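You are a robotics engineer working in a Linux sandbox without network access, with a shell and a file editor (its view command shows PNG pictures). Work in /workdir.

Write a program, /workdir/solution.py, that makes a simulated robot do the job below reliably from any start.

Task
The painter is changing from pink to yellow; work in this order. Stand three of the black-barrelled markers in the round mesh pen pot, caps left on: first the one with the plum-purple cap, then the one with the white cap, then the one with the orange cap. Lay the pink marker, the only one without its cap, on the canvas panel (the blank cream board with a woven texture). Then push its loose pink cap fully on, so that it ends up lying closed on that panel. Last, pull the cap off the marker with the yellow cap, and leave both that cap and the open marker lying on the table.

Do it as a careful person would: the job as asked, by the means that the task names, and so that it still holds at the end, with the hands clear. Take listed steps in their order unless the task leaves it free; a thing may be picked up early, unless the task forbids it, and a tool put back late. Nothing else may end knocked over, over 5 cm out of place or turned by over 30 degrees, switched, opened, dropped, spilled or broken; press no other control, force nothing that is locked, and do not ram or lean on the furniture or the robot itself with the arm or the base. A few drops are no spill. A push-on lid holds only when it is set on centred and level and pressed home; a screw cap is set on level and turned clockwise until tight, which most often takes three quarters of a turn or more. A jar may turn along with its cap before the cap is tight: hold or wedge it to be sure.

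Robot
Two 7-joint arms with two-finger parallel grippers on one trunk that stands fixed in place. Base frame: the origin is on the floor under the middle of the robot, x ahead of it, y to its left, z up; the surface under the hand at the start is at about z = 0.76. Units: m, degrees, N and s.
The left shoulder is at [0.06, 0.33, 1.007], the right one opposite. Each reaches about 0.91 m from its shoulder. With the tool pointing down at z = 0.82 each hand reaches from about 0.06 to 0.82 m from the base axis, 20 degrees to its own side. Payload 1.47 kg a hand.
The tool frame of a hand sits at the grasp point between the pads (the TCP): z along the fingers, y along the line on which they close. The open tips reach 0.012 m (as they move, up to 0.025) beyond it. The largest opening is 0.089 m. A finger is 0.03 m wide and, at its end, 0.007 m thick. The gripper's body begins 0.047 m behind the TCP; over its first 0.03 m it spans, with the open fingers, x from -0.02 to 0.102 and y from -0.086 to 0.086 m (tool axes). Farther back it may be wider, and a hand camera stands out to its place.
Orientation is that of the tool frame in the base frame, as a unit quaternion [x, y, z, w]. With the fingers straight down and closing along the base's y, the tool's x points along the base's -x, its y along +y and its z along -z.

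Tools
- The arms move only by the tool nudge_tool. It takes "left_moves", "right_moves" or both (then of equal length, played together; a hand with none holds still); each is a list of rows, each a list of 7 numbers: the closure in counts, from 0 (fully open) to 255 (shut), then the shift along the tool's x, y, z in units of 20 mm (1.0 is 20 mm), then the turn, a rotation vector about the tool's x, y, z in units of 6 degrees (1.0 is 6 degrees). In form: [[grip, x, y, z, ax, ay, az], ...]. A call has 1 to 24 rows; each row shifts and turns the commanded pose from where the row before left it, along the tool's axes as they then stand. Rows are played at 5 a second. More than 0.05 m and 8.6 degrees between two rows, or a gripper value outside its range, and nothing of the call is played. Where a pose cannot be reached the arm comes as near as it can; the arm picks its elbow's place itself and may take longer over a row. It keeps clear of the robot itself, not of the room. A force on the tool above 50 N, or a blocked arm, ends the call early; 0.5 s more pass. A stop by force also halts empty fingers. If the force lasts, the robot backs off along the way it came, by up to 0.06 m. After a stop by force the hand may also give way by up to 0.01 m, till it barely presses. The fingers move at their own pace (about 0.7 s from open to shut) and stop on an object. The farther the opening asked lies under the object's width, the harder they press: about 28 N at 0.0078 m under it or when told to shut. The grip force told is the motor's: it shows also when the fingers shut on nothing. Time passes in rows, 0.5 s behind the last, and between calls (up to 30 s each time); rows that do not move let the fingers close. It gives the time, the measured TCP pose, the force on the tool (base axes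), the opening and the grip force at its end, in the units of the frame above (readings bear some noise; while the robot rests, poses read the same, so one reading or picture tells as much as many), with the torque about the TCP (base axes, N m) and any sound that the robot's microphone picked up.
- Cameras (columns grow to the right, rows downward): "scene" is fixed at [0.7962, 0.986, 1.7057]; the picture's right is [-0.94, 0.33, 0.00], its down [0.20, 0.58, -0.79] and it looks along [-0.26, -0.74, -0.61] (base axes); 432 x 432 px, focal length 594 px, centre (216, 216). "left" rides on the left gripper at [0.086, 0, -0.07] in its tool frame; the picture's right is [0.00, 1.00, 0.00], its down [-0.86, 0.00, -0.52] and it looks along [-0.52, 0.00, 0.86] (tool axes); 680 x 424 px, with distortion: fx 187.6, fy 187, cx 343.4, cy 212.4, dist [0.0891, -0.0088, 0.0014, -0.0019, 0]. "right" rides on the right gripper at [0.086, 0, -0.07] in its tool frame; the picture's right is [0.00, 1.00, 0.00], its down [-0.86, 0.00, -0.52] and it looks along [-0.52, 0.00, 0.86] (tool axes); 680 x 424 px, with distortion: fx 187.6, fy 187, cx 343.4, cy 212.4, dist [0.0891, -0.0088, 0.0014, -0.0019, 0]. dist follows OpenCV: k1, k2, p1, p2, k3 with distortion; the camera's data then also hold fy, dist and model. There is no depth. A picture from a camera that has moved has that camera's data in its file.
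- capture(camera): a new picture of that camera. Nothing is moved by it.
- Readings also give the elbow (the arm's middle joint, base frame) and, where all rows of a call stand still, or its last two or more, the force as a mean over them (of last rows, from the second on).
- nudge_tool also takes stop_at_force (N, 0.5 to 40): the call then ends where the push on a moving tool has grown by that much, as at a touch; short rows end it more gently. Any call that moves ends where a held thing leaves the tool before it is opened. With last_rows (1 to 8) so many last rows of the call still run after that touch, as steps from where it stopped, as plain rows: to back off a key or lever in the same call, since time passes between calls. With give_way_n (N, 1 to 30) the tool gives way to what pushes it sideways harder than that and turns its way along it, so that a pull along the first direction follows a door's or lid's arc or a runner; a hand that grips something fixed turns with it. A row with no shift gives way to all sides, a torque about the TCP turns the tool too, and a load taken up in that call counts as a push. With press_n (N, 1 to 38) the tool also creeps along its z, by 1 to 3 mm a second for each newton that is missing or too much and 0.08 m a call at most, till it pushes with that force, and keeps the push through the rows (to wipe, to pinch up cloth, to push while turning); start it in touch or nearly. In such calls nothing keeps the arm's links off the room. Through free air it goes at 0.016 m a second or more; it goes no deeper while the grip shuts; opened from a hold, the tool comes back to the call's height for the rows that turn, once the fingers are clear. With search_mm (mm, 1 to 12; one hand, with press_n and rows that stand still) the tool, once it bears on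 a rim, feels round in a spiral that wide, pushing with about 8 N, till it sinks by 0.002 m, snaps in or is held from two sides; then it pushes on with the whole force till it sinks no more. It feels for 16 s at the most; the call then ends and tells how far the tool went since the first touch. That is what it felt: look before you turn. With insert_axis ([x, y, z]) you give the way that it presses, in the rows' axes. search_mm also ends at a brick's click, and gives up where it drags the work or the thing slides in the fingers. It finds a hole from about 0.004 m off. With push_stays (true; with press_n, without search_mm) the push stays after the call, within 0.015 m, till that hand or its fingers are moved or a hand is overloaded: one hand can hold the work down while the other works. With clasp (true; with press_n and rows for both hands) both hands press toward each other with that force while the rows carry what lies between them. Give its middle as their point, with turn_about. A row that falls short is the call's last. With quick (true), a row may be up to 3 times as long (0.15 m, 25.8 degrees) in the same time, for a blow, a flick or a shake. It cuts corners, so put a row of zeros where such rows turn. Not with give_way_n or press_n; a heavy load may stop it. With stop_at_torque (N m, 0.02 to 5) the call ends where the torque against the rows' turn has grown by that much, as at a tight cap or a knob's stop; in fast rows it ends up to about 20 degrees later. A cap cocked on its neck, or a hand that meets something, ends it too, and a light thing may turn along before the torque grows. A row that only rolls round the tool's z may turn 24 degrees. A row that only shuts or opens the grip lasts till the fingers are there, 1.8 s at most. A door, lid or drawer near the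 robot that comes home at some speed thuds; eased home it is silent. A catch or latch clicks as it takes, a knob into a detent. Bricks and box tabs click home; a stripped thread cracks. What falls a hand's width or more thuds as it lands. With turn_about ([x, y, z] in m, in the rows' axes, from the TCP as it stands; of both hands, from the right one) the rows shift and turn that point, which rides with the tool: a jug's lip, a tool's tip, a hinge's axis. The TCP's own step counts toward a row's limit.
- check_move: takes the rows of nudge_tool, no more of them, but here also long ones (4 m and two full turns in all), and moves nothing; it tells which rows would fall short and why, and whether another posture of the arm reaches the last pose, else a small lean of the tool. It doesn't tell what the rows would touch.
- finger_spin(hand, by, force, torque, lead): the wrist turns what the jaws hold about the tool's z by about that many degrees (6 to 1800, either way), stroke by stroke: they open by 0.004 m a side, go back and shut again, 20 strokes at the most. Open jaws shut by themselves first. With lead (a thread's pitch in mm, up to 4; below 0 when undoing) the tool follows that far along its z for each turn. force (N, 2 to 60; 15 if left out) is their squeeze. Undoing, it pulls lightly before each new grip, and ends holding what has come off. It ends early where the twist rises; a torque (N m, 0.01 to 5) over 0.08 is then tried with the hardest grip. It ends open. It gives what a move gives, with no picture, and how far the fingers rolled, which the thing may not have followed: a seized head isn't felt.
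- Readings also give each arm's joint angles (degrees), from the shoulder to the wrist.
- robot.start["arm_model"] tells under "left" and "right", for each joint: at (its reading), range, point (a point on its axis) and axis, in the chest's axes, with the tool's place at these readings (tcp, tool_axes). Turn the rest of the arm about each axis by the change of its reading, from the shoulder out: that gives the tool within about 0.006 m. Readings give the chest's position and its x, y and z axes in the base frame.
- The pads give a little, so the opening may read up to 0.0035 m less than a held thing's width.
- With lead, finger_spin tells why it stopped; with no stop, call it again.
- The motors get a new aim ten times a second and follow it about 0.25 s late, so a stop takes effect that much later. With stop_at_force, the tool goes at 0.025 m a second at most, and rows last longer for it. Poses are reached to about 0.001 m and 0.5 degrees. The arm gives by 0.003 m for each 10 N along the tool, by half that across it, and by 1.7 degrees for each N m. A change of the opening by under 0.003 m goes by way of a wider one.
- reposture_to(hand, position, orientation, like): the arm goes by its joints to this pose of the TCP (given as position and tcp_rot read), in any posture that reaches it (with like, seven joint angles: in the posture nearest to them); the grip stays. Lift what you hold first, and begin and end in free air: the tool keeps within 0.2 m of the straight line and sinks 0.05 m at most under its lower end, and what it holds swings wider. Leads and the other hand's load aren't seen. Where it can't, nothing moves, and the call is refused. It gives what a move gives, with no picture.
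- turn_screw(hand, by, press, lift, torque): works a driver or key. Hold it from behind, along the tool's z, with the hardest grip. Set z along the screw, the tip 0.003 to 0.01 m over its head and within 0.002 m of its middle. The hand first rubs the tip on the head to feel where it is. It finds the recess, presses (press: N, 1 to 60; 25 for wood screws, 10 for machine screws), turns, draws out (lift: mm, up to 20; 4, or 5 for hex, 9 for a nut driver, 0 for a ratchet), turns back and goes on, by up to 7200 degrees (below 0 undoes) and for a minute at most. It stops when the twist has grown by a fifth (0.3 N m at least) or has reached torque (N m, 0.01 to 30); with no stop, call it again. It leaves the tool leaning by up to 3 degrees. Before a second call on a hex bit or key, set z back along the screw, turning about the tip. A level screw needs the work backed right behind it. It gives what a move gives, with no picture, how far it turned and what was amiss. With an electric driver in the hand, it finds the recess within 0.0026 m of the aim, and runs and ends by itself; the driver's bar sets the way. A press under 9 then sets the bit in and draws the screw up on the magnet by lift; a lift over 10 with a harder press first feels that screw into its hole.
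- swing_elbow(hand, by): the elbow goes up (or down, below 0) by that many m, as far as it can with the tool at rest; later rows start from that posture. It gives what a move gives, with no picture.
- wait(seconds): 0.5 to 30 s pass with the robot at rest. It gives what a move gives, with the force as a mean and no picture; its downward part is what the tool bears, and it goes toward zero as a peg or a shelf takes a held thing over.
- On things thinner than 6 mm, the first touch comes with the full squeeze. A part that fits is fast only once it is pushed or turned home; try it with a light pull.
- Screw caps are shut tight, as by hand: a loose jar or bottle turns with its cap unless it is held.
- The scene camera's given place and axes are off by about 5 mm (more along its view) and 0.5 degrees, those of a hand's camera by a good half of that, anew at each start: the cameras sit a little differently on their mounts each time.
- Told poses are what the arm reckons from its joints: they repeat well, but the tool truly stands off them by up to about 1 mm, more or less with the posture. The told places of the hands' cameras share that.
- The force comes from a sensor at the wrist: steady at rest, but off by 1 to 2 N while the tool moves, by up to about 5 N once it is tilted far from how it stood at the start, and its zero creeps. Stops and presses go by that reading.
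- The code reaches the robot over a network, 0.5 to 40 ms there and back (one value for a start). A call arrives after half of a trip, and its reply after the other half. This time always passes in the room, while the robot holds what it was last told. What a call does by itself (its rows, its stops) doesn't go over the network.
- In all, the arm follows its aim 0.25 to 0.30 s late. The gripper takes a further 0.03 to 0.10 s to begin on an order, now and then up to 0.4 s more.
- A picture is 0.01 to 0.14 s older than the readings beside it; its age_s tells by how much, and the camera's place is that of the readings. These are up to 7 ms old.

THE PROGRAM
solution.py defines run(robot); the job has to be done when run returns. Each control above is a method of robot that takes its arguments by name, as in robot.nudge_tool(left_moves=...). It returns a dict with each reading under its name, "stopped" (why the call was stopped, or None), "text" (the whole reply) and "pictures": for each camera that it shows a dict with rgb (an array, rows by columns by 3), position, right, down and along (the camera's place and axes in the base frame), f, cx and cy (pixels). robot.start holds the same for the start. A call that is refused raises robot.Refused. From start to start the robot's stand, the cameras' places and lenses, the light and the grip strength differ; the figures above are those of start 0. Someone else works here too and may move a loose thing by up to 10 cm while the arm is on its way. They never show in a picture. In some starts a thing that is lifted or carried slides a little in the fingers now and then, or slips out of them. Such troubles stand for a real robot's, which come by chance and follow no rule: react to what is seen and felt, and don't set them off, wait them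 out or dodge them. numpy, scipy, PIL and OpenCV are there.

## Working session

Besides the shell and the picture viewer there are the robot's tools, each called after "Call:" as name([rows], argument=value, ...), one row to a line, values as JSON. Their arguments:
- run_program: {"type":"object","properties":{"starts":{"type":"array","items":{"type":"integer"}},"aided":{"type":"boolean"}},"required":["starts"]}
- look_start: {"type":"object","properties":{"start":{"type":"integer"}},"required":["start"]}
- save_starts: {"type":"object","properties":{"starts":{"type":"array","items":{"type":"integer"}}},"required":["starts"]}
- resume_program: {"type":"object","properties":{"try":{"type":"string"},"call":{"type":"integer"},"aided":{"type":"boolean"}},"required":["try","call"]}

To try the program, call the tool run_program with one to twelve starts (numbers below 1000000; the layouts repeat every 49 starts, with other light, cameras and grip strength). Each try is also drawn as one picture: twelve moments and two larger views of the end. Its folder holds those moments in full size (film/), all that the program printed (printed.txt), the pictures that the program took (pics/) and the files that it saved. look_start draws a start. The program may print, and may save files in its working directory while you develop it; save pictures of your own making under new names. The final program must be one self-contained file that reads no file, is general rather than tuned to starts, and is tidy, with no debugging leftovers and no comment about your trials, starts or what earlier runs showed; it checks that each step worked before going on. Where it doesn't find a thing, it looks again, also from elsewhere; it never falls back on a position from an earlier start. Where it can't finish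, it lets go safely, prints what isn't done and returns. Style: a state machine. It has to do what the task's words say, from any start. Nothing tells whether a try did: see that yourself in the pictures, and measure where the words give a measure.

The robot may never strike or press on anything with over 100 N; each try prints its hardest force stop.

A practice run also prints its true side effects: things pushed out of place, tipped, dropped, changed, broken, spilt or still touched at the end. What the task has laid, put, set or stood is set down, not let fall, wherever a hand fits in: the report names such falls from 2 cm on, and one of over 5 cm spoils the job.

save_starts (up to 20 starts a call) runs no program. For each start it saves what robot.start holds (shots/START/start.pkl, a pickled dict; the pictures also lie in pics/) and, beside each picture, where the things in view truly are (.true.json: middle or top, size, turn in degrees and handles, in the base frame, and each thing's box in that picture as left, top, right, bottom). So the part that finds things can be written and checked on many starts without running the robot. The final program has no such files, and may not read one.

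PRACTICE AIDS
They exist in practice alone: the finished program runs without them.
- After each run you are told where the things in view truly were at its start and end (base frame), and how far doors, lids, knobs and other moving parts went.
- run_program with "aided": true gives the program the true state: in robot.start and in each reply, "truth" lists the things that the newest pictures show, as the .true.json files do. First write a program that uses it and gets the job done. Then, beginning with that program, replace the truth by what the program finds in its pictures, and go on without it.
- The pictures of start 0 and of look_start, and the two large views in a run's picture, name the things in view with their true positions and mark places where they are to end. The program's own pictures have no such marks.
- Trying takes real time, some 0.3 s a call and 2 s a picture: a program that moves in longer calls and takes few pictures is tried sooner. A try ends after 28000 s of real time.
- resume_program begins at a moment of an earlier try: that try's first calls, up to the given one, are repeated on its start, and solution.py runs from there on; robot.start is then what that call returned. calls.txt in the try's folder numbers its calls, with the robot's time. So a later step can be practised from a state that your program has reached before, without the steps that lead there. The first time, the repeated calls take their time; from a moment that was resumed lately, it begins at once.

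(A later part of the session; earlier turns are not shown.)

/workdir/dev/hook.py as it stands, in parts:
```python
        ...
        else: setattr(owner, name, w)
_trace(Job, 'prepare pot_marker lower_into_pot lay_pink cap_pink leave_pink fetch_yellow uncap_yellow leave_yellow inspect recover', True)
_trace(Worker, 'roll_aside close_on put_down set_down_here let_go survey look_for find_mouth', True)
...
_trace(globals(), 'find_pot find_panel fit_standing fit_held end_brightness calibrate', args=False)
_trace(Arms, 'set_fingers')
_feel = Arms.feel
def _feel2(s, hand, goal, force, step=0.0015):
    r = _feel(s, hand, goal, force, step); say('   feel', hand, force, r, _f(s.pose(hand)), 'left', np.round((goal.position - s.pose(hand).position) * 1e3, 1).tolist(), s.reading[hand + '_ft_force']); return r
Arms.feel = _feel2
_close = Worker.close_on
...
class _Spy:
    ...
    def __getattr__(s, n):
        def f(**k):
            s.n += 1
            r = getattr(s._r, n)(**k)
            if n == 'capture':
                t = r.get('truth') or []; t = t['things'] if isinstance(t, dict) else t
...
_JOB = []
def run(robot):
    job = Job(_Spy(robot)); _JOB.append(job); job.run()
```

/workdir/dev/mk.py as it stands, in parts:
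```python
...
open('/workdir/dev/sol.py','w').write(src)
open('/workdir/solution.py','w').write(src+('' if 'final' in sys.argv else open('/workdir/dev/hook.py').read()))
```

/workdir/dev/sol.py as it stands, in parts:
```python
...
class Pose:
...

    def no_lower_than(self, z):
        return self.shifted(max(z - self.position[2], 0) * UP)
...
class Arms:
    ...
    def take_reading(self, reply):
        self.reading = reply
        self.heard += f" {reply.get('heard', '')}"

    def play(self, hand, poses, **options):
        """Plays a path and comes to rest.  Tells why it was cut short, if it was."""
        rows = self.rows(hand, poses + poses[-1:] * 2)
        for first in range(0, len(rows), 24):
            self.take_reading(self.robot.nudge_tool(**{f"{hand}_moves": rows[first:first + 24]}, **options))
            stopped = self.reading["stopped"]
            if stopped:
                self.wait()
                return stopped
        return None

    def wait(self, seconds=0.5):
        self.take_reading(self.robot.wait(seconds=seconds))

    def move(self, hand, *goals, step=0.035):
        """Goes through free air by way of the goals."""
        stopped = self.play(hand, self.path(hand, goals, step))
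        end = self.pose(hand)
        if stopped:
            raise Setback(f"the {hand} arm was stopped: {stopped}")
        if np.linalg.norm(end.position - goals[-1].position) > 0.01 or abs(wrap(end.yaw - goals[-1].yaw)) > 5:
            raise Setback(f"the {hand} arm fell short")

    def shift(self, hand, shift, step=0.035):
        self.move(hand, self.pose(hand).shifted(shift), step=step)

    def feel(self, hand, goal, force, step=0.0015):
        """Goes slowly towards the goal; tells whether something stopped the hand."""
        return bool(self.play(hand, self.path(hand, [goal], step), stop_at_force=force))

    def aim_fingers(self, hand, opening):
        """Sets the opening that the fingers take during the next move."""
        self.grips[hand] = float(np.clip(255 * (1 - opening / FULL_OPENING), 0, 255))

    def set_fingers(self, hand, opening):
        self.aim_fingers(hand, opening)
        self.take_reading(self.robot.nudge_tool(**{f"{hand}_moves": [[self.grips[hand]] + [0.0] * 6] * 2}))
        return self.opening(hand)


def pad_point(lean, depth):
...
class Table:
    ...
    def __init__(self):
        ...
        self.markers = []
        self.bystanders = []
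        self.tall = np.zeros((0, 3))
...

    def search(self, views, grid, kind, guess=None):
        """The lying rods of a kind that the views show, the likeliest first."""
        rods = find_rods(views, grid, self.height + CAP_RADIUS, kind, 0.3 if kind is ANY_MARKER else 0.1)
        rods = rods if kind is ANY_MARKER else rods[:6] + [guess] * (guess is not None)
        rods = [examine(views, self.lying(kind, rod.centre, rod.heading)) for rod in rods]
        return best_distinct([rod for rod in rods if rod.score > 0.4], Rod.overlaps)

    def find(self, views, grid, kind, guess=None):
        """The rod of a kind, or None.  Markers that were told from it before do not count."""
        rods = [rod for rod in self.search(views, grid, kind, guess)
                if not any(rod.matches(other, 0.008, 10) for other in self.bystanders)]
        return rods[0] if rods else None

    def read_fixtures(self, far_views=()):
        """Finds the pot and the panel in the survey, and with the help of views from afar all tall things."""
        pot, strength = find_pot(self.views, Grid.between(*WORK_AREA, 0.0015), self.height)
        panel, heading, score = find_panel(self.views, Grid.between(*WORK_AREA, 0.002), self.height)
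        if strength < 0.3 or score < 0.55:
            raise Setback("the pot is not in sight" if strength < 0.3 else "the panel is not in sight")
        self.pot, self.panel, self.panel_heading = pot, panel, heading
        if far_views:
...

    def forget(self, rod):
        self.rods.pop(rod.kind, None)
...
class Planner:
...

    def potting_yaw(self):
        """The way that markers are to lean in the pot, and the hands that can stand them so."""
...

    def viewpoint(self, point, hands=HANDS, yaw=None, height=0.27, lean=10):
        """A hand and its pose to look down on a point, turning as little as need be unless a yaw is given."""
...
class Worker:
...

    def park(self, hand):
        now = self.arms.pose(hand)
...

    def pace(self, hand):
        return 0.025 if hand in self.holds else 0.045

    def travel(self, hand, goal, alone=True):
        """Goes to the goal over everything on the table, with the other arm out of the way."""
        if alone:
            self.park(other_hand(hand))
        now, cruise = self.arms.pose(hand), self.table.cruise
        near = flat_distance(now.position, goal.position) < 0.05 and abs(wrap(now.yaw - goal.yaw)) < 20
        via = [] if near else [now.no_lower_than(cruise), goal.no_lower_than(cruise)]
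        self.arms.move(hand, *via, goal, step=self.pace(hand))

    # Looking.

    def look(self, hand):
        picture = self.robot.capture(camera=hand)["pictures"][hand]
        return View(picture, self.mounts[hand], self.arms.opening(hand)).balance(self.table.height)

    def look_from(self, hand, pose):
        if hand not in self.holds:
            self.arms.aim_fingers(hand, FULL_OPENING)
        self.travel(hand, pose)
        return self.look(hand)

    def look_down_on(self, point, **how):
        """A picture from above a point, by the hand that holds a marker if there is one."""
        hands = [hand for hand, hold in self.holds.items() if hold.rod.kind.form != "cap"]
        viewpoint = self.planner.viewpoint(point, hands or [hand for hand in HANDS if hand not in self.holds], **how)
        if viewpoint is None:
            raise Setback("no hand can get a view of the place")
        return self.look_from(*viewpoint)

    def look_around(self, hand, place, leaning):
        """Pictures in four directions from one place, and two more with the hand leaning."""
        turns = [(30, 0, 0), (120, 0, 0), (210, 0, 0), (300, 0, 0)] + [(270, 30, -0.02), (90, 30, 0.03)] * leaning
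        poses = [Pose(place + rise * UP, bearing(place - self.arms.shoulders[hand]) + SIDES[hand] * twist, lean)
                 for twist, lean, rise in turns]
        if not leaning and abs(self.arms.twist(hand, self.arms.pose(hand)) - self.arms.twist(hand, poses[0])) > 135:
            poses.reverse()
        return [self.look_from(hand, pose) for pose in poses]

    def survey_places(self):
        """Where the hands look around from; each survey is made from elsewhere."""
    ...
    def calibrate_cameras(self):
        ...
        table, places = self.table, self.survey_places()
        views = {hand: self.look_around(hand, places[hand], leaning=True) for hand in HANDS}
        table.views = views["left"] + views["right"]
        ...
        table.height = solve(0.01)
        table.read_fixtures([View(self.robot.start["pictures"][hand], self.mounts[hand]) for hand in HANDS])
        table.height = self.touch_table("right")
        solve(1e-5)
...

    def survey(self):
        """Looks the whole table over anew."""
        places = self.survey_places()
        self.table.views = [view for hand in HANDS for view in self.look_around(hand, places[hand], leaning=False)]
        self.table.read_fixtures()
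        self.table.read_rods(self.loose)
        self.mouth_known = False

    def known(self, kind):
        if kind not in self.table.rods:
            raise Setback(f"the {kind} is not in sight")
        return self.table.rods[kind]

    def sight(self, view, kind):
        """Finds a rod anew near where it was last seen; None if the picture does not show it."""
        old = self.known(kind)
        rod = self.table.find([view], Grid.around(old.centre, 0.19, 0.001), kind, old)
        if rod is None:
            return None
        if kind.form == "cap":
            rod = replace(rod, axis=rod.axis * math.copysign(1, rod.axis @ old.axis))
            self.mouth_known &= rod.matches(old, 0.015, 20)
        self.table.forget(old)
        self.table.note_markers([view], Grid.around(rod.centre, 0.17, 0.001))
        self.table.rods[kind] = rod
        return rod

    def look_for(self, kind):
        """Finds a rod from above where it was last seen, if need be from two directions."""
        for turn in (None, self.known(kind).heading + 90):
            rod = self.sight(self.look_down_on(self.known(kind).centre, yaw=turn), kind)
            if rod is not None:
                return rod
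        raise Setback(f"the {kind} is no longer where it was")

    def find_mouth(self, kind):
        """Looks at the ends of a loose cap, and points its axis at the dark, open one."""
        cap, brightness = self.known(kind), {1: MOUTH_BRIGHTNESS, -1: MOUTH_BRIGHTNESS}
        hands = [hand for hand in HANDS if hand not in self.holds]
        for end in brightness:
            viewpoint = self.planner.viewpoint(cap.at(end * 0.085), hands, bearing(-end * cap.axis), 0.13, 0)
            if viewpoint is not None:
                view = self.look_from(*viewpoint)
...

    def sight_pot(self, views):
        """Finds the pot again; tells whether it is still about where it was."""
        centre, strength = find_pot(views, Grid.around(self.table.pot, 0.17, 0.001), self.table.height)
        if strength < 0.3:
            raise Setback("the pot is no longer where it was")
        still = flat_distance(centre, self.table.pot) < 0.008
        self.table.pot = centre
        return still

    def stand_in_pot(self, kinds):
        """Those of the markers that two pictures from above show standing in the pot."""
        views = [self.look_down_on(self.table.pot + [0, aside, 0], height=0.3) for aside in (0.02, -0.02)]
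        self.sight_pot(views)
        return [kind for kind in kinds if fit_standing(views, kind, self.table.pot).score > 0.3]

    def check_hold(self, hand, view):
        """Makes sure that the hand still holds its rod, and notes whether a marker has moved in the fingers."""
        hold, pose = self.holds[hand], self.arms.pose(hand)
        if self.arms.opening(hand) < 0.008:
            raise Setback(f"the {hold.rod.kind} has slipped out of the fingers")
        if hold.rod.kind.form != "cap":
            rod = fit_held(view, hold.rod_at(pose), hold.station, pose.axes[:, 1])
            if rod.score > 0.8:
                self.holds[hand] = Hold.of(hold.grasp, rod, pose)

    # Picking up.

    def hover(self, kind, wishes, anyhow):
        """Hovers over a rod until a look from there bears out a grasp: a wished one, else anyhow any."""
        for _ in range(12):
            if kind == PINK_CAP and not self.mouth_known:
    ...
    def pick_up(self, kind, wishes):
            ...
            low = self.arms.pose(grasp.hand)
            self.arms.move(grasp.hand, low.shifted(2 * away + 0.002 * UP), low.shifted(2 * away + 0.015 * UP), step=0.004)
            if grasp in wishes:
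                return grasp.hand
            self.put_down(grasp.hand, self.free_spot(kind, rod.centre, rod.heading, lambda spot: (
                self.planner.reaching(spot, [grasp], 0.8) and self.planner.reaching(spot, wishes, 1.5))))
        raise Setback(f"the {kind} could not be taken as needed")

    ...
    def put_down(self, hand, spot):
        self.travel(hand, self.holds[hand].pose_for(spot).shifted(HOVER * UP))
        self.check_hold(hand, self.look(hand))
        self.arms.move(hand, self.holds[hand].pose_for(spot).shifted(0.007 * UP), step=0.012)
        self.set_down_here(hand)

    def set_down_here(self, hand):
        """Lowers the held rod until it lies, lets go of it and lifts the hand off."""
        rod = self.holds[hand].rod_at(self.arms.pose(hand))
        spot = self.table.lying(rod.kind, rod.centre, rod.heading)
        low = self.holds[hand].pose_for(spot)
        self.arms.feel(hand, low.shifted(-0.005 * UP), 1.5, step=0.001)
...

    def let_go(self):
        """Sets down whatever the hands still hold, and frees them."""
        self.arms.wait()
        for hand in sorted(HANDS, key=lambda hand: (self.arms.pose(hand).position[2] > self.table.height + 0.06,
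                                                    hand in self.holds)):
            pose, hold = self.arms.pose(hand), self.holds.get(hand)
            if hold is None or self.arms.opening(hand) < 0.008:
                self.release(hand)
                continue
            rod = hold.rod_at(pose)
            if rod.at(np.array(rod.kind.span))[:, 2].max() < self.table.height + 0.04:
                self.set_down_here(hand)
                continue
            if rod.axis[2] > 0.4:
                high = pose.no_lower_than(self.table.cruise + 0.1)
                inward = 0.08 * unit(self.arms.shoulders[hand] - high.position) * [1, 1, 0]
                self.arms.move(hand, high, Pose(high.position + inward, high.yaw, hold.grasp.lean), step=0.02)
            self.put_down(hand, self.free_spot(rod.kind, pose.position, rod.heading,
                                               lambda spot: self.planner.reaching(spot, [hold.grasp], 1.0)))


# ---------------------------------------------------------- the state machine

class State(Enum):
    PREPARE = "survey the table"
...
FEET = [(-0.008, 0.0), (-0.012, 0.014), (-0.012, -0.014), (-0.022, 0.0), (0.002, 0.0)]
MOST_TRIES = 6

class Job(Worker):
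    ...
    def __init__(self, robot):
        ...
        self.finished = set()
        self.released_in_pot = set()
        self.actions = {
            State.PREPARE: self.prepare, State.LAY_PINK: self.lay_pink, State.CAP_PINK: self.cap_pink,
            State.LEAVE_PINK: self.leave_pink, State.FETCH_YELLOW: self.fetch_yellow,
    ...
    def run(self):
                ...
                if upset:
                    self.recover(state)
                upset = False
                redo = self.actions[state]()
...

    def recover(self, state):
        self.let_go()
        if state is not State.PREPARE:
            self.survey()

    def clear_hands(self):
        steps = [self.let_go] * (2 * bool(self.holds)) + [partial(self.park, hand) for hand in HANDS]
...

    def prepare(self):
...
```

```bash
cd /workdir/dev; cat > mv.py <<'EOF'
import pickle,sys,numpy as np
for run in sys.argv[1:]:
    V=pickle.load(open(f'/workdir/runs/{run}/views.pkl','rb')); last={}; print(run)
    for v in V:
        s=''
        for n,t in v['truth'].items():
            if n.endswith('marker cap') and not n.startswith('pink'): continue
            c=np.array(t['centre'])
            if n in last and .0015<np.linalg.norm(c-last[n][0])<.11 and max(c[2],last[n][0][2])<.78 or n in last and n=='pen pot' and np.linalg.norm(c-last[n][0])>.001: s+=' %s %s(since %d)'%(n.replace(' paint marker',''),np.round((c-last[n][0])*1e3).astype(int).tolist(),last[n][1])
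            last[n]=c,v['n']
        if s: print('  ',v['n'],s)
EOF
python3 mv.py 011_start{0,1,2,3}; sed -n '/pot_marker capped plum/,/put_down/p' ../runs/011_start2/log.txt | cut -c1-180 | head -24
```

```text
011_start0
   120  plum [-11, 5, 0](since 113)
011_start1
   42  plum [-10, 3, 0](since 35) flower painting [0, 2, -1](since 35)
   205  yellow [-3, 2, 0](since 197)
011_start2
   42  plum [-10, 4, 0](since 35) white [-3, -6, 0](since 35) pink [4, -8, 0](since 35) stained backing sheet [-2, -5, 0](since 35) pink marker cap [0, -6, 0](since 35) flower painting [-2, -4, 0](since 35)
011_start3
   42  plum [-11, 5, 0](since 35)
   428  red [9, -14, 0](since 390)
  68.0 > pot_marker capped plum marker
  68.0    potting_yaw -> (250.0000, (left, right))
  92.7    pic 35 left
  92.7    find -> <capped plum marker [594.9, 163.3, 766.4] h66.7 e0.0 s0.97 err(0.6 -0.7 -0.6) tilt89>
  92.7 > roll_aside <capped plum marker [594.9, 163.3, 766.4] h66.7 e0.0 s0.97 err(0.6 -0.7 -0.6) tilt89> G(left 0 0)
  99.0    feel left 1.5 True [[598.5, 161.3, 797.0] y67 l-0] left [-0.4, 0.6, -2.4] [-0.2, -0.4, 0.0]
 106.0    pic 42 left
 106.0    find -> <capped plum marker [585.2, 168.7, 766.4] h67.5 e0.0 s0.92 err(2.0 -0.4 -0.6) tilt90>
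 106.0    rooms [0.0255, 0.0104] [0.04, 0.019]
 106.0 > close_on <capped plum marker [585.2, 168.7, 766.4] h67.5 e0.0 s0.92 err(2.0 -0.4 -0.6) tilt90> G(left -52 0) view
 111.9    feel left 2.5 False [[564.8, 120.8, 788.8] y68 l-0] left [0.5, -0.1, 0.2] [-0.1, -0.6, -0.1]
 113.0    set_fingers left 0.0000 -> 0.0120
 115.0 > put_down left <capped plum marker [460.0, 340.0, 766.4] h135.0 e0.0 s1.00 err(210.0 -34.6 -0.6) tilt90>
```

```bash
cd /workdir/dev; cat > /tmp/p.py <<'EOF'
import sys; sys.path.insert(0,'/workdir/dev')
from ed import *
# ---- vision
sub(B,'''    return np.minimum(edge("ring", RING + 0.0017), -edge("ring", RING - 0.0017)), 0.6 * np.minimum(*front) + 0.2 * sum(front)
''','''    ring = edge("ring", RING + 0.0017), -edge("ring", RING - 0.0017)
    return np.minimum(*ring), 0.6 * np.minimum(*front) + 0.2 * sum(front)
''')
sub(B,'''    fit = np.sqrt(ring.clip(0) * front.clip(0)) * ramp(ring_score(read, 0.0), 0.1, 0.5)
    best = (fit * (1 - 8 * np.abs(slides) - 0.005 * np.abs(tips))).argmax()
''','''    fit = np.sqrt(ring.clip(0) * (0.2 + front.clip(0))) * ramp(ring_score(read, 0.0), 0.1, 0.5)
    unmoved = np.exp(-(slides / 0.006) ** 2 - (tips / 7) ** 2)
    best = (fit * (1 + unmoved - 8 * np.abs(slides) - 0.005 * np.abs(tips))).argmax()
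''')
# ---- motion
between(C,'    def play(self','    def wait(','''    def play(self, hand, poses, **options):
        """Plays a path and comes to rest.  Gives the part of it that the arm could not reach."""
        poses = poses + poses[-1:] * 2
        for first in range(0, len(poses), 24):
            part = poses[first:first + 24]
            self.take_reading(self.robot.nudge_tool(**{f"{hand}_moves": self.rows(hand, part)}, **options))
            if self.reading["stopped"]:
                break
            if "out of reach" in self.reading["text"]:
                gaps = [pose.gap(self.pose(hand)) for pose in part]
                if gaps[-1] > 0.003:
                    return poses[first + int(np.argmin(gaps)):]
        return []

    def follow(self, hand, goals, step, **options):
        """Follows a path, raising the elbow where the arm falls short.  Tells why the hand was stopped, if it was."""
        rest = self.play(hand, self.path(hand, goals, step), **options)
        if rest:
            self.take_reading(self.robot.swing_elbow(hand=hand, by=0.15))
            rest = self.play(hand, self.path(hand, rest, step), **options)
        if rest and rest[-1].gap(self.pose(hand)) > 0.008:
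            raise Shortfall(f"the {hand} arm fell short")
        stopped = self.reading["stopped"]
        if stopped:
            self.wait()
        return stopped

    def is_twisted(self, hand):
        """Whether the upper arm has rolled so far that the elbow is no longer on top."""
        return abs(self.reading[f"{hand}_joint angles"][2]) > 35

    def reposture(self, hand, pose):
        """Takes a pose by the joints, with the elbow on top."""
        side = SIDES[hand]
        like = [-side * bearing(pose.position - self.shoulders[hand]), 20, 0, 100, 0, 70,
                side * (self.twist(hand, pose) - 180)]
        self.take_reading(self.robot.reposture_to(
            hand=hand, position=pose.position.tolist(), orientation=Rotation.from_matrix(pose.axes).as_quat().tolist(),
            like=np.clip(like, -170, 170).tolist()))
        if self.reading["stopped"]:
            raise Setback(f"the {hand} arm was stopped: {self.reading['stopped']}")

''')
between(C,'        stopped = self.play(hand, self.path(hand, goals, step))','    def shift(','''        stopped = self.follow(hand, goals, step)
        if stopped:
            raise Setback(f"the {hand} arm was stopped: {stopped}")

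''')
sub(C,'bool(self.play(hand, self.path(hand, [goal], step), stop_at_force=force))','bool(self.follow(hand, [goal], step, stop_at_force=force))')
sub(C,'''@dataclass(frozen=True)
class Pose:''','''class Shortfall(Setback):
    """An arm could not reach a pose."""


@dataclass(frozen=True)
class Pose:''')
sub(C,'''    def no_lower_than(''','''    def gap(self, other):
        """The distance from another pose, with a degree of turn counted as two millimetres."""
        turn = math.hypot(wrap(self.yaw - other.yaw), self.lean - other.lean)
        return np.linalg.norm(self.position - other.position) + 0.002 * turn

    def no_lower_than(''')
sub(C,'''        self.heard += f" {reply.get('heard', '')}"''','''        self.heard += f" {reply.get('heard') or ''}"''')
# ---- table
sub(P,'self.bystanders = []','self.lookalikes = {}')
between(P,'    def search(self','    def read_fixtures(','''    def search(self, views, grid, kind, guess=None):
        """The lying rods of a kind that the views show, the likeliest first."""
        rods = find_rods(views, grid, self.height + CAP_RADIUS, kind, 0.3 if kind is ANY_MARKER else 0.1)
        rods = rods if kind is ANY_MARKER else rods[:6] + [guess] * (guess is not None)
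        rods = [examine(views, self.lying(kind, rod.centre, rod.heading)) for rod in rods]
        return best_distinct([rod for rod in rods if rod.score > 0.3], Rod.overlaps)

    def find(self, views, grid, kind):
        """The rod of a kind, or None.  Less proof is needed where it was last seen; lookalikes do not count."""
        last = self.rods.get(kind)

        def merit(rod):
            if any(rod.matches(other, 0.008, 10) for other in self.lookalikes.get(kind, [])):
                return 0.0
            return rod.score + 0.3 * (last is not None and flat_distance(rod.centre, last.centre) < 0.015)

        best = max(self.search(views, grid, kind, last), key=merit, default=None)
        return best if best is not None and merit(best) > 0.6 else None

''')
between(P,'    def read_fixtures(','    def forget(','''    def read_fixtures(self):
        """Finds the pot and the panel in the survey, as far as it shows them."""
        pot, strength = find_pot(self.views, Grid.between(*WORK_AREA, 0.0015), self.height)
        if strength > 0.35:
            self.pot = pot
        panel, heading, score = find_panel(self.views, Grid.between(*WORK_AREA, 0.002), self.height)
        if score > 0.7:
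            self.panel, self.panel_heading = panel, heading

    def read_surroundings(self, far_views):
        """Finds the tall things besides the pot, and how near to the robot there surely is table."""
        tall = find_tall_things(self.views + far_views, Grid.between(*WORK_AREA, 0.012), self.height)
        self.tall = tall[flat_distance(tall, self.pot) > POT_RADIUS + 0.04]
        self.near_edge = min(self.pot[0] - POT_RADIUS, self.panel[0] - PANEL_SIZE[1] / 2) - 0.04

    def read_rods(self, kinds):
        """Finds the markers in the survey, and notes which of them are not the ones to be handled."""
        grid = Grid.between(*WORK_AREA, 0.001)
        self.markers = self.search(self.views, grid, ANY_MARKER)
        found = [rod for kind in kinds if (rod := self.find(self.views, grid, kind)) is not None]
        others = [other for other in self.markers if not any(map(other.overlaps, found))]
        for rod in found:
            self.rods[rod.kind] = rod
            self.lookalikes.setdefault(rod.kind, others if len(found) == len(kinds) else [])

    def note_markers(self, view, grid):
        """Updates where markers of any colour lie, as these may be in the fingers' way."""
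        def is_gone(old):
            in_view = level_strip(view, old, np.linspace(TAIL, CAP_END, 12), np.array([-0.008, 0.008]))[1].all()
            return in_view and sharpen(view, old).score < 0.2

        found = self.search([view], grid, ANY_MARKER)
        self.markers = found + [old for old in self.markers if old.score > 0.5 and not is_gone(old) and not any(
            old.overlaps(new) or old.matches(new, 0.012, 10) for new in found)]

''')
between(P,'    def potting_yaw(','    def viewpoint(','''    def potting_yaw(self, last=None):
        """The way that markers are to lean in the pot, and the hands that can stand them so."""
        def merit(hand, yaw):
            pose = Pose(self.table.pot + 0.26 * UP, yaw, POTTING_GRASP_LEAN + POTTING_TILT - 90)
            spare, twist = self.arms.spare_reach(hand, pose), abs(self.arms.twist(hand, pose) - 180)
            return (spare > 0.02 and twist < 140) * (1 + ramp(spare, 0, 0.08) - ramp(twist, 100, 140) / 2)

        yaw = max(np.arange(0.0, 360, 10), key=lambda yaw: sum(merit(hand, yaw) for hand in HANDS) + 0.5 * (yaw == last))
        return yaw, [hand for hand in HANDS if merit(hand, yaw)]

''')
# ---- hands
between(E,'    def park(self','    # Looking.','''    def pace(self, hand):
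        return 0.025 if hand in self.holds else 0.04

    def untwist(self, hand):
        """Brings the elbow back on top, if it has drifted and the hand has room to sway."""
        pose = self.arms.pose(hand)
        roomy = self.table.pot is None or self.table.clearance(pose.shifted(-0.03 * UP)) > 0.015
        if self.arms.is_twisted(hand) and pose.position[2] > self.table.cruise - 0.01 and roomy:
            try:
                self.arms.reposture(hand, pose)
            except self.robot.Refused:
                self.arms.take_reading(self.robot.swing_elbow(hand=hand, by=0.15))

    def cross(self, hand, goal):
        """Rises over everything on the table, and goes to a goal up there."""
        via = [self.arms.pose(hand).no_lower_than(self.table.cruise)]
        if self.arms.is_twisted(hand):
            self.arms.move(hand, via.pop(), step=self.pace(hand))
            self.untwist(hand)
        try:
            self.arms.move(hand, *via, goal, step=self.pace(hand))
        except Shortfall:
            self.arms.move(hand, self.arms.pose(hand).no_lower_than(self.table.cruise + 0.06), step=self.pace(hand))
            self.arms.reposture(hand, goal.no_lower_than(self.table.cruise + 0.06))
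            self.arms.move(hand, goal, step=self.pace(hand))
        self.untwist(hand)

    def park(self, hand):
        now = self.arms.pose(hand)
        place = np.array([0.38, 0.46 * SIDES[hand], self.table.cruise + 0.07])
        if np.linalg.norm(now.position - place) > 0.02:
            yaw = bearing(place - self.arms.shoulders[hand]) + np.clip(self.arms.twist(hand, now), 30, 330)
            self.cross(hand, Pose(place, yaw, 0.0))

    def travel(self, hand, goal, alone=True):
        """Goes to the goal over everything on the table, with the other arm out of the way."""
        if alone:
            self.park(other_hand(hand))
        now = self.arms.pose(hand)
        if flat_distance(now.position, goal.position) > 0.05 or abs(wrap(now.yaw - goal.yaw)) > 20:
            self.cross(hand, goal.no_lower_than(self.table.cruise))
            if goal.position[2] >= self.table.cruise:
                return
        self.arms.move(hand, goal, step=self.pace(hand))

''')
sub(E,'''        table.read_fixtures([View(self.robot.start["pictures"][hand], self.mounts[hand]) for hand in HANDS])
''','''        table.read_fixtures()
        if table.pot is None or table.panel is None:
            raise Setback("the pot and the panel are not both in sight")
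        table.read_surroundings([View(self.robot.start["pictures"][hand], self.mounts[hand]) for hand in HANDS])
''')
between(E,'    def look_around(','    def survey_places(','''    def look_around(self, hand, place):
        """Pictures in four directions from one place, and two more with the hand leaning."""
        turns = [(30, 0, 0), (120, 0, 0), (210, 0, 0), (300, 0, 0), (270, 30, -0.02), (90, 30, 0.03)]
        outward = bearing(place - self.arms.shoulders[hand])
        return [self.look_from(hand, Pose(place + rise * UP, outward + SIDES[hand] * twist, lean))
                for twist, lean, rise in turns]

''')
sub(E,'self.look_around(hand, places[hand], leaning=True)','self.look_around(hand, places[hand])')
between(E,'    def survey(self)','    def find_mouth(','''    def survey(self):
        """Looks the whole table over anew, with empty hands."""
        self.let_go()
        places = self.survey_places()
        self.table.views = [view for hand in HANDS for view in self.look_around(hand, places[hand])]
        self.table.read_fixtures()
        self.table.read_rods(self.loose)
        self.mouth_known = False

    def known(self, kind):
        """Where a rod lies; if that is in doubt, it is looked for first."""
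        rod = self.table.rods.get(kind)
        return rod if rod is not None and rod.score > 0 else self.look_for(kind)

    def sight(self, view, kind):
        """Finds a rod anew near where it was last seen; None if the picture does not show it."""
        old = self.table.rods[kind]
        rod = self.table.find([view], Grid.around(old.centre, 0.19, 0.001), kind)
        if rod is None:
            return None
        if kind.form == "cap":
            rod = replace(rod, axis=rod.axis * math.copysign(1, rod.axis @ old.axis))
            self.mouth_known &= rod.matches(old, 0.015, 20)
        self.table.forget(old)
        self.table.note_markers(view, Grid.around(rod.centre, 0.17, 0.001))
        self.table.rods[kind] = rod
        return rod

    def look_for(self, kind):
        """Finds a rod from above where it was last seen, if need be from two directions, or else anywhere."""
        last = self.table.rods.get(kind)
        for yaw in () if last is None else (None, last.heading + 90):
            viewpoint = self.viewpoint(last.centre, yaw=yaw)
            if viewpoint is not None and (rod := self.sight(self.look_from(*viewpoint), kind)) is not None:
                return rod
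        self.table.rods.pop(kind, None)
        if self.holds:
            raise Setback(f"the {kind} is no longer where it was")
        self.survey()
        if kind not in self.table.rods:
            raise Lost(f"the {kind} is not in sight")
        return self.table.rods[kind]

''')
between(E,'    def look_down_on(','    def look_around(','''    def viewpoint(self, point, **how):
        """Where to look down on a point from, with the hand that holds a marker if there is one."""
        hands = [hand for hand, hold in self.holds.items() if hold.rod.kind.form != "cap"]
        return self.planner.viewpoint(point, hands or [hand for hand in HANDS if hand not in self.holds], **how)

    def look_down_on(self, point, **how):
        viewpoint = self.viewpoint(point, **how)
        if viewpoint is None:
            raise Setback("no hand can get a view of the place")
        return self.look_from(*viewpoint)

''')
sub(E,'''        hands = [hand for hand in HANDS if hand not in self.holds]
        for end in brightness:
            viewpoint = self.planner.viewpoint(cap.at(end * 0.085), hands, bearing(-end * cap.axis), 0.13, 0)
''','''        for end in brightness:
            viewpoint = self.viewpoint(cap.at(end * 0.085), yaw=bearing(-end * cap.axis), height=0.13, lean=0)
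''')
sub(C,'''@dataclass(frozen=True)
class Pose:''','''class Lost(Setback):
    """A thing is nowhere to be seen."""


@dataclass(frozen=True)
class Pose:''')
between(E,'    def sight_pot(','    # Picking up.','''    def sight_pot(self, views):
        """Finds the pot again; tells how far it is from where it was, or infinity if the views do not show it."""
        centre, strength = find_pot(views, Grid.around(self.table.pot, 0.17, 0.001), self.table.height)
        if strength < 0.35:
            return math.inf
        distance, self.table.pot = flat_distance(centre, self.table.pot), centre
        return distance

    def stand_in_pot(self, kinds):
        """Those of the markers that two pictures from above show standing in the pot."""
        for _ in range(3):
            views = [self.look_down_on(self.table.pot + [0, aside, 0], height=0.3) for aside in (0.02, -0.02)]
            if self.sight_pot(views) < 0.03:
                return [kind for kind in kinds if fit_standing(views, kind, self.table.pot).score > 0.35]
        raise Setback("the pot is no longer where it was")

    def check_hold(self, hand):
        if self.arms.opening(hand) < 0.008:
            raise Setback(f"the {self.holds[hand].rod.kind} has slipped out of the fingers")

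    def sight_held(self, hand, view):
        """Notes how a marker that is held at its cap sits in the fingers; tells whether the picture shows that."""
        self.check_hold(hand)
        hold, pose = self.holds[hand], self.arms.pose(hand)
        rod = fit_held(view, hold.rod_at(pose), hold.station, pose.axes[:, 1])
        if rod.score > 0.2:
            self.holds[hand] = Hold.of(hold.grasp, rod, pose)
        return rod.score > 0.2

''')
sub(E,'''        self.travel(hand, self.holds[hand].pose_for(spot).shifted(HOVER * UP))
        self.check_hold(hand, self.look(hand))
        self.arms.move(hand, self.holds[hand].pose_for(spot).shifted(0.007 * UP), step=0.012)
''','''        pose = self.holds[hand].pose_for(spot)
        self.travel(hand, pose.shifted(HOVER * UP))
        self.arms.move(hand, pose.shifted(0.007 * UP), step=0.012)
''')
sub(E,'''        rod = self.holds[hand].rod_at(self.arms.pose(hand))
        spot = self.table.lying(rod.kind, rod.centre, rod.heading)
''','''        self.check_hold(hand)
        rod = self.holds[hand].rod_at(self.arms.pose(hand))
        spot = self.table.lying(rod.kind, rod.centre, rod.heading)
''')
between(E,'    def let_go(self','','''    def let_go(self):
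        """Sets down whatever the hands still hold, and frees them."""
        def is_high(hand):
            return self.arms.pose(hand).position[2] > self.table.height + 0.06

        self.arms.wait()
        for hand in sorted(HANDS, key=lambda hand: (is_high(hand), hand in self.holds)):
            pose, hold = self.arms.pose(hand), self.holds.get(hand)
            rod = None if hold is None else hold.rod_at(pose)
            if rod is not None and self.arms.opening(hand) < 0.008:
                self.table.rods[rod.kind] = self.table.lying(rod.kind, rod.centre, rod.heading, score=0.0)
                del self.holds[hand]
            if hand not in self.holds:
                if not is_high(hand):
                    self.release(hand)
            elif rod.at(np.array(rod.kind.span))[:, 2].max() < self.table.height + 0.04:
                self.set_down_here(hand)
            else:
                if rod.axis[2] > 0.4:
                    self.arms.move(hand, pose.no_lower_than(self.table.cruise + 0.09), step=0.02)
                    self.park(hand)
                self.put_down(hand, self.free_spot(rod.kind, pose.position, rod.heading, partial(
                    self.planner.reaching, grasps=[hold.grasp], least=1.5)))
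''')
sub(E,'''            self.put_down(grasp.hand, self.free_spot(kind, rod.centre, rod.heading, lambda spot: (
                self.planner.reaching(spot, [grasp], 0.8) and self.planner.reaching(spot, wishes, 1.5))))
''','''            self.put_down(grasp.hand, self.free_spot(kind, rod.centre, rod.heading, lambda spot: (
                self.planner.reaching(spot, [grasp], 1.2) and self.planner.reaching(spot, wishes, 1.8))))
''')
sub(E,'''            self.arms.move(grasp.hand, low.shifted(2 * away + 0.002 * UP), low.shifted(2 * away + 0.015 * UP), step=0.004)
''','''            self.arms.move(grasp.hand, *(low.shifted(2 * away + rise * UP) for rise in (0.002, 0.015)), step=0.004)
            self.check_hold(grasp.hand)
''')
# ---- job
sub(J,'''        self.released_in_pot = set()
''','''        self.carried_to_pot, self.released_in_pot = set(), set()
        self.potting_yaw = None
''')
sub(J,'''                    self.recover(state)
''','''                    self.let_go()
''')
between(J,'    def recover(','    def clear_hands(','')
sub(J,'MOST_TRIES = 6','MOST_TRIES = 8')
sub(J,'State.PREPARE: self.prepare,','State.PREPARE: self.calibrate_cameras,')
between(J,'    def prepare(self','    def lay_pink(','''    def pot_marker(self, kind):
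        try:
            while kind not in self.carried_to_pot or not self.stand_in_pot([kind]):
                self.potting_yaw, hands = self.planner.potting_yaw(self.potting_yaw)
                hand = self.pick_up(kind, [Grasp(hand, POTTING_STATION, POTTING_GRASP_LEAN) for hand in hands])
                self.carried_to_pot.add(kind)
                self.released_in_pot.discard(kind)
                self.lower_into_pot(hand)
                self.released_in_pot.add(kind)
        except Lost:
            if kind not in self.released_in_pot:
                raise
        self.table.rods.pop(kind, None)
        self.became([kind], [])

    def potting_pose(self, hand, foot, height):
        """The pose at which the held marker is that far, along its own axis, from standing on its foot."""
        yaw, (upright, slant, _) = self.potting_yaw, direction(POTTING_TILT)
        axis = slant * direction(yaw) + upright * UP
        tail = self.table.pot + foot[0] * direction(yaw) + foot[1] * direction(yaw + 90) + POT_FLOOR * UP
        return self.holds[hand].pose_for(Rod(self.holds[hand].rod.kind, tail + (height - TAIL) * axis, axis), False)

    def aim_at_pot(self, hand, foot):
        """Brings the held marker over the pot, until a look from there shows both as they were thought to be."""
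        for _ in range(6):
            over = self.potting_pose(hand, foot, 0.14)
            self.travel(hand, over)
            view = self.look(hand)
            moved = self.sight_pot([view])
            if moved == math.inf:
                self.arms.shift(hand, 0.02 * UP - 0.1 * direction(self.potting_yaw), step=self.pace(hand))
                if self.sight_pot([self.look(hand)]) == math.inf:
                    self.sight_pot([self.look_down_on(self.table.pot, height=0.36)])
            elif not self.sight_held(hand, view):
                raise Setback(f"the {self.holds[hand].rod.kind} is not seen in the fingers")
            elif self.potting_pose(hand, foot, 0.14).gap(over) < 0.015:
                return
        raise Setback("the pot is no longer where it was")

    def lower_into_pot(self, hand):
        kind, count = self.holds[hand].rod.kind, len(self.released_in_pot)
        for foot in FEET[count:] + FEET[:count]:
            self.aim_at_pot(hand, foot)
            over, inside, near, home, beyond = (self.potting_pose(hand, foot, height)
                                                for height in (0.135, 0.08, 0.008, 0.0, -0.012))
            self.arms.move(hand, over, step=0.01)
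            if not self.arms.feel(hand, inside, 2.5, step=0.005) and self.sight_pot([self.look(hand)]) < 0.008:
                if not self.arms.feel(hand, near, 2.5, step=0.005):
                    self.arms.feel(hand, beyond, 1.5)
            self.check_hold(hand)
            if self.arms.pose(hand).position[2] < home.position[2] + 0.015:
                del self.holds[hand]
                self.arms.set_fingers(hand, 0.021)
                self.arms.shift(hand, -0.06 * home.axes[:, 2] + 0.01 * UP, step=0.01)
                return
            self.arms.move(hand, over, step=0.015)
        raise Setback(f"the {kind} found no way down into the pot")

''')
sub(J,'''        rod = self.sight(self.look_at_panel(), kind) or self.look_for(kind)
        return self.table.on_panel(rod.centre, 0.02) and all(self.table.on_panel(rod.at(end), -0.02) for end in kind.span)
''','''        self.known(kind)
        rod = self.sight(self.look_at_panel(), kind) or self.look_for(kind)
        return all(self.table.on_panel(rod.at(0.4 * end), 0.008) for end in kind.span)
''')
between(J,'        pose = Hold.of(grasp, self.table.lying(YELLOW','        self.arms.aim_fingers(helper, 0.026)','''        level = self.table.lying(YELLOW, marker.centre, marker.heading)
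        pose = Hold.of(grasp, level, grasp.pose(level, depth=0.007)).pose_for(marker)
''')
between(J,'        for state, kind in POTTED.items():\n            if kind not in standing','def run(','''        for state, kind in POTTED.items():
            if kind not in standing:
                view = self.look_down_on(self.table.pot)
                rod = self.table.find([view], Grid.around(self.table.pot, 0.25, 0.001), kind)
                if rod is not None and flat_distance(rod.centre, self.table.pot) > POT_RADIUS:
                    self.table.rods[kind] = rod
                    self.released_in_pot.discard(kind)
                    self.became([], [kind])
                    return state
        return None


''')
sub('dev/hook.py',"'prepare pot_marker lower_into_pot lay_pink cap_pink leave_pink fetch_yellow uncap_yellow leave_yellow inspect recover'","'pot_marker lower_into_pot lay_pink cap_pink leave_pink fetch_yellow uncap_yellow leave_yellow inspect'")
sub('dev/hook.py',"_trace(Arms, 'set_fingers')","""_trace(Arms, 'set_fingers')
_rep = Arms.reposture
def _rep2(s, hand, pose):
    a = s.reading[hand + '_joint angles']; _rep(s, hand, pose); say('   reposture', hand, _f(pose), np.round(a).astype(int).tolist(), np.round(s.reading[hand + '_joint angles']).astype(int).tolist(), '%.4f' % s.pose(hand).gap(pose))
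Arms.reposture = _rep2""")
sub('dev/hook.py',"            r = getattr(s._r, n)(**k)\n","""            try: r = getattr(s._r, n)(**k)
            except s.Refused as e: say('REFUSED', n, str(e)[:200]); raise
""")
EOF
python3 /tmp/p.py; python3 mk.py; python3 t15.py 011_start{1,2,3} | awk '$6>40'; awk 'length>120{print FILENAME": "FNR}' ../src/*.py
```

```text
1 start1 64 plum st 50  | 0.59  -1.0   0.0 | 0.57   0.0   0.0 | 0.59  -1.0   0.0 | 0.59  -1.0   0.0
2 start1 86 white st 48  | 0.82   0.0   0.0 | 0.82   0.0   0.0 | 0.82   0.0   0.0 | 0.82   0.0   0.0
4 start1 124 orange st 50  | 0.88  -1.0  -3.0 | 0.88  -1.0  -3.0 | 0.88  -1.0  -3.0 | 0.88  -1.0  -3.0
9 start2 65 plum st 48  | 0.62  -1.0   0.0 | 0.62  -1.0   0.0 | 0.62  -1.0   0.0 | 0.62  -1.0  -0.0
10 start2 87 white st 49  | 0.28   1.0   2.0 | 0.42  -1.9  17.0 | 0.42  -1.9  17.0 | 0.42  -1.9  17.0
11 start2 93 white st 49  | 0.16  -4.0  -2.0 | 0.15   3.0   4.0 | 0.36 -20.8  25.0 | 0.37 -27.0 -15.0
12 start2 102 white st 49  | 0.75   0.0   0.0 | 0.73   1.0   0.0 | 0.75   0.0  -0.0 | 0.75   0.0  -1.0
14 start3 72 plum st 50  | 0.70  -1.0   0.0 | 0.70  -1.0   0.0 | 0.70  -1.0  -0.0 | 0.71  -2.0  -1.0
15 start3 111 plum st 49  | 0.74   0.0   0.0 | 0.74   0.0   0.0 | 0.74   0.0   0.0 | 0.74   0.0  -0.0
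16 start3 227 plum st 52  | 0.53   0.0  -1.0 | 0.50   2.0   0.0 | 0.52   1.0   0.0 | 0.53   0.0  -1.0
17 start3 249 white st 47  | 0.81  -1.0  -1.0 | 0.78   0.0  -1.0 | 0.81  -1.0  -1.0 | 0.81  -1.0  -1.0
19 start3 315 orange st 47  | 0.87  -1.0  -2.0 | 0.87  -1.0  -2.0 | 0.87  -1.0  -2.0 | 0.87  -1.0  -2.0
../src/b_see.py: 292
../src/d_plan.py: 271
../src/d_plan.py: 281
```

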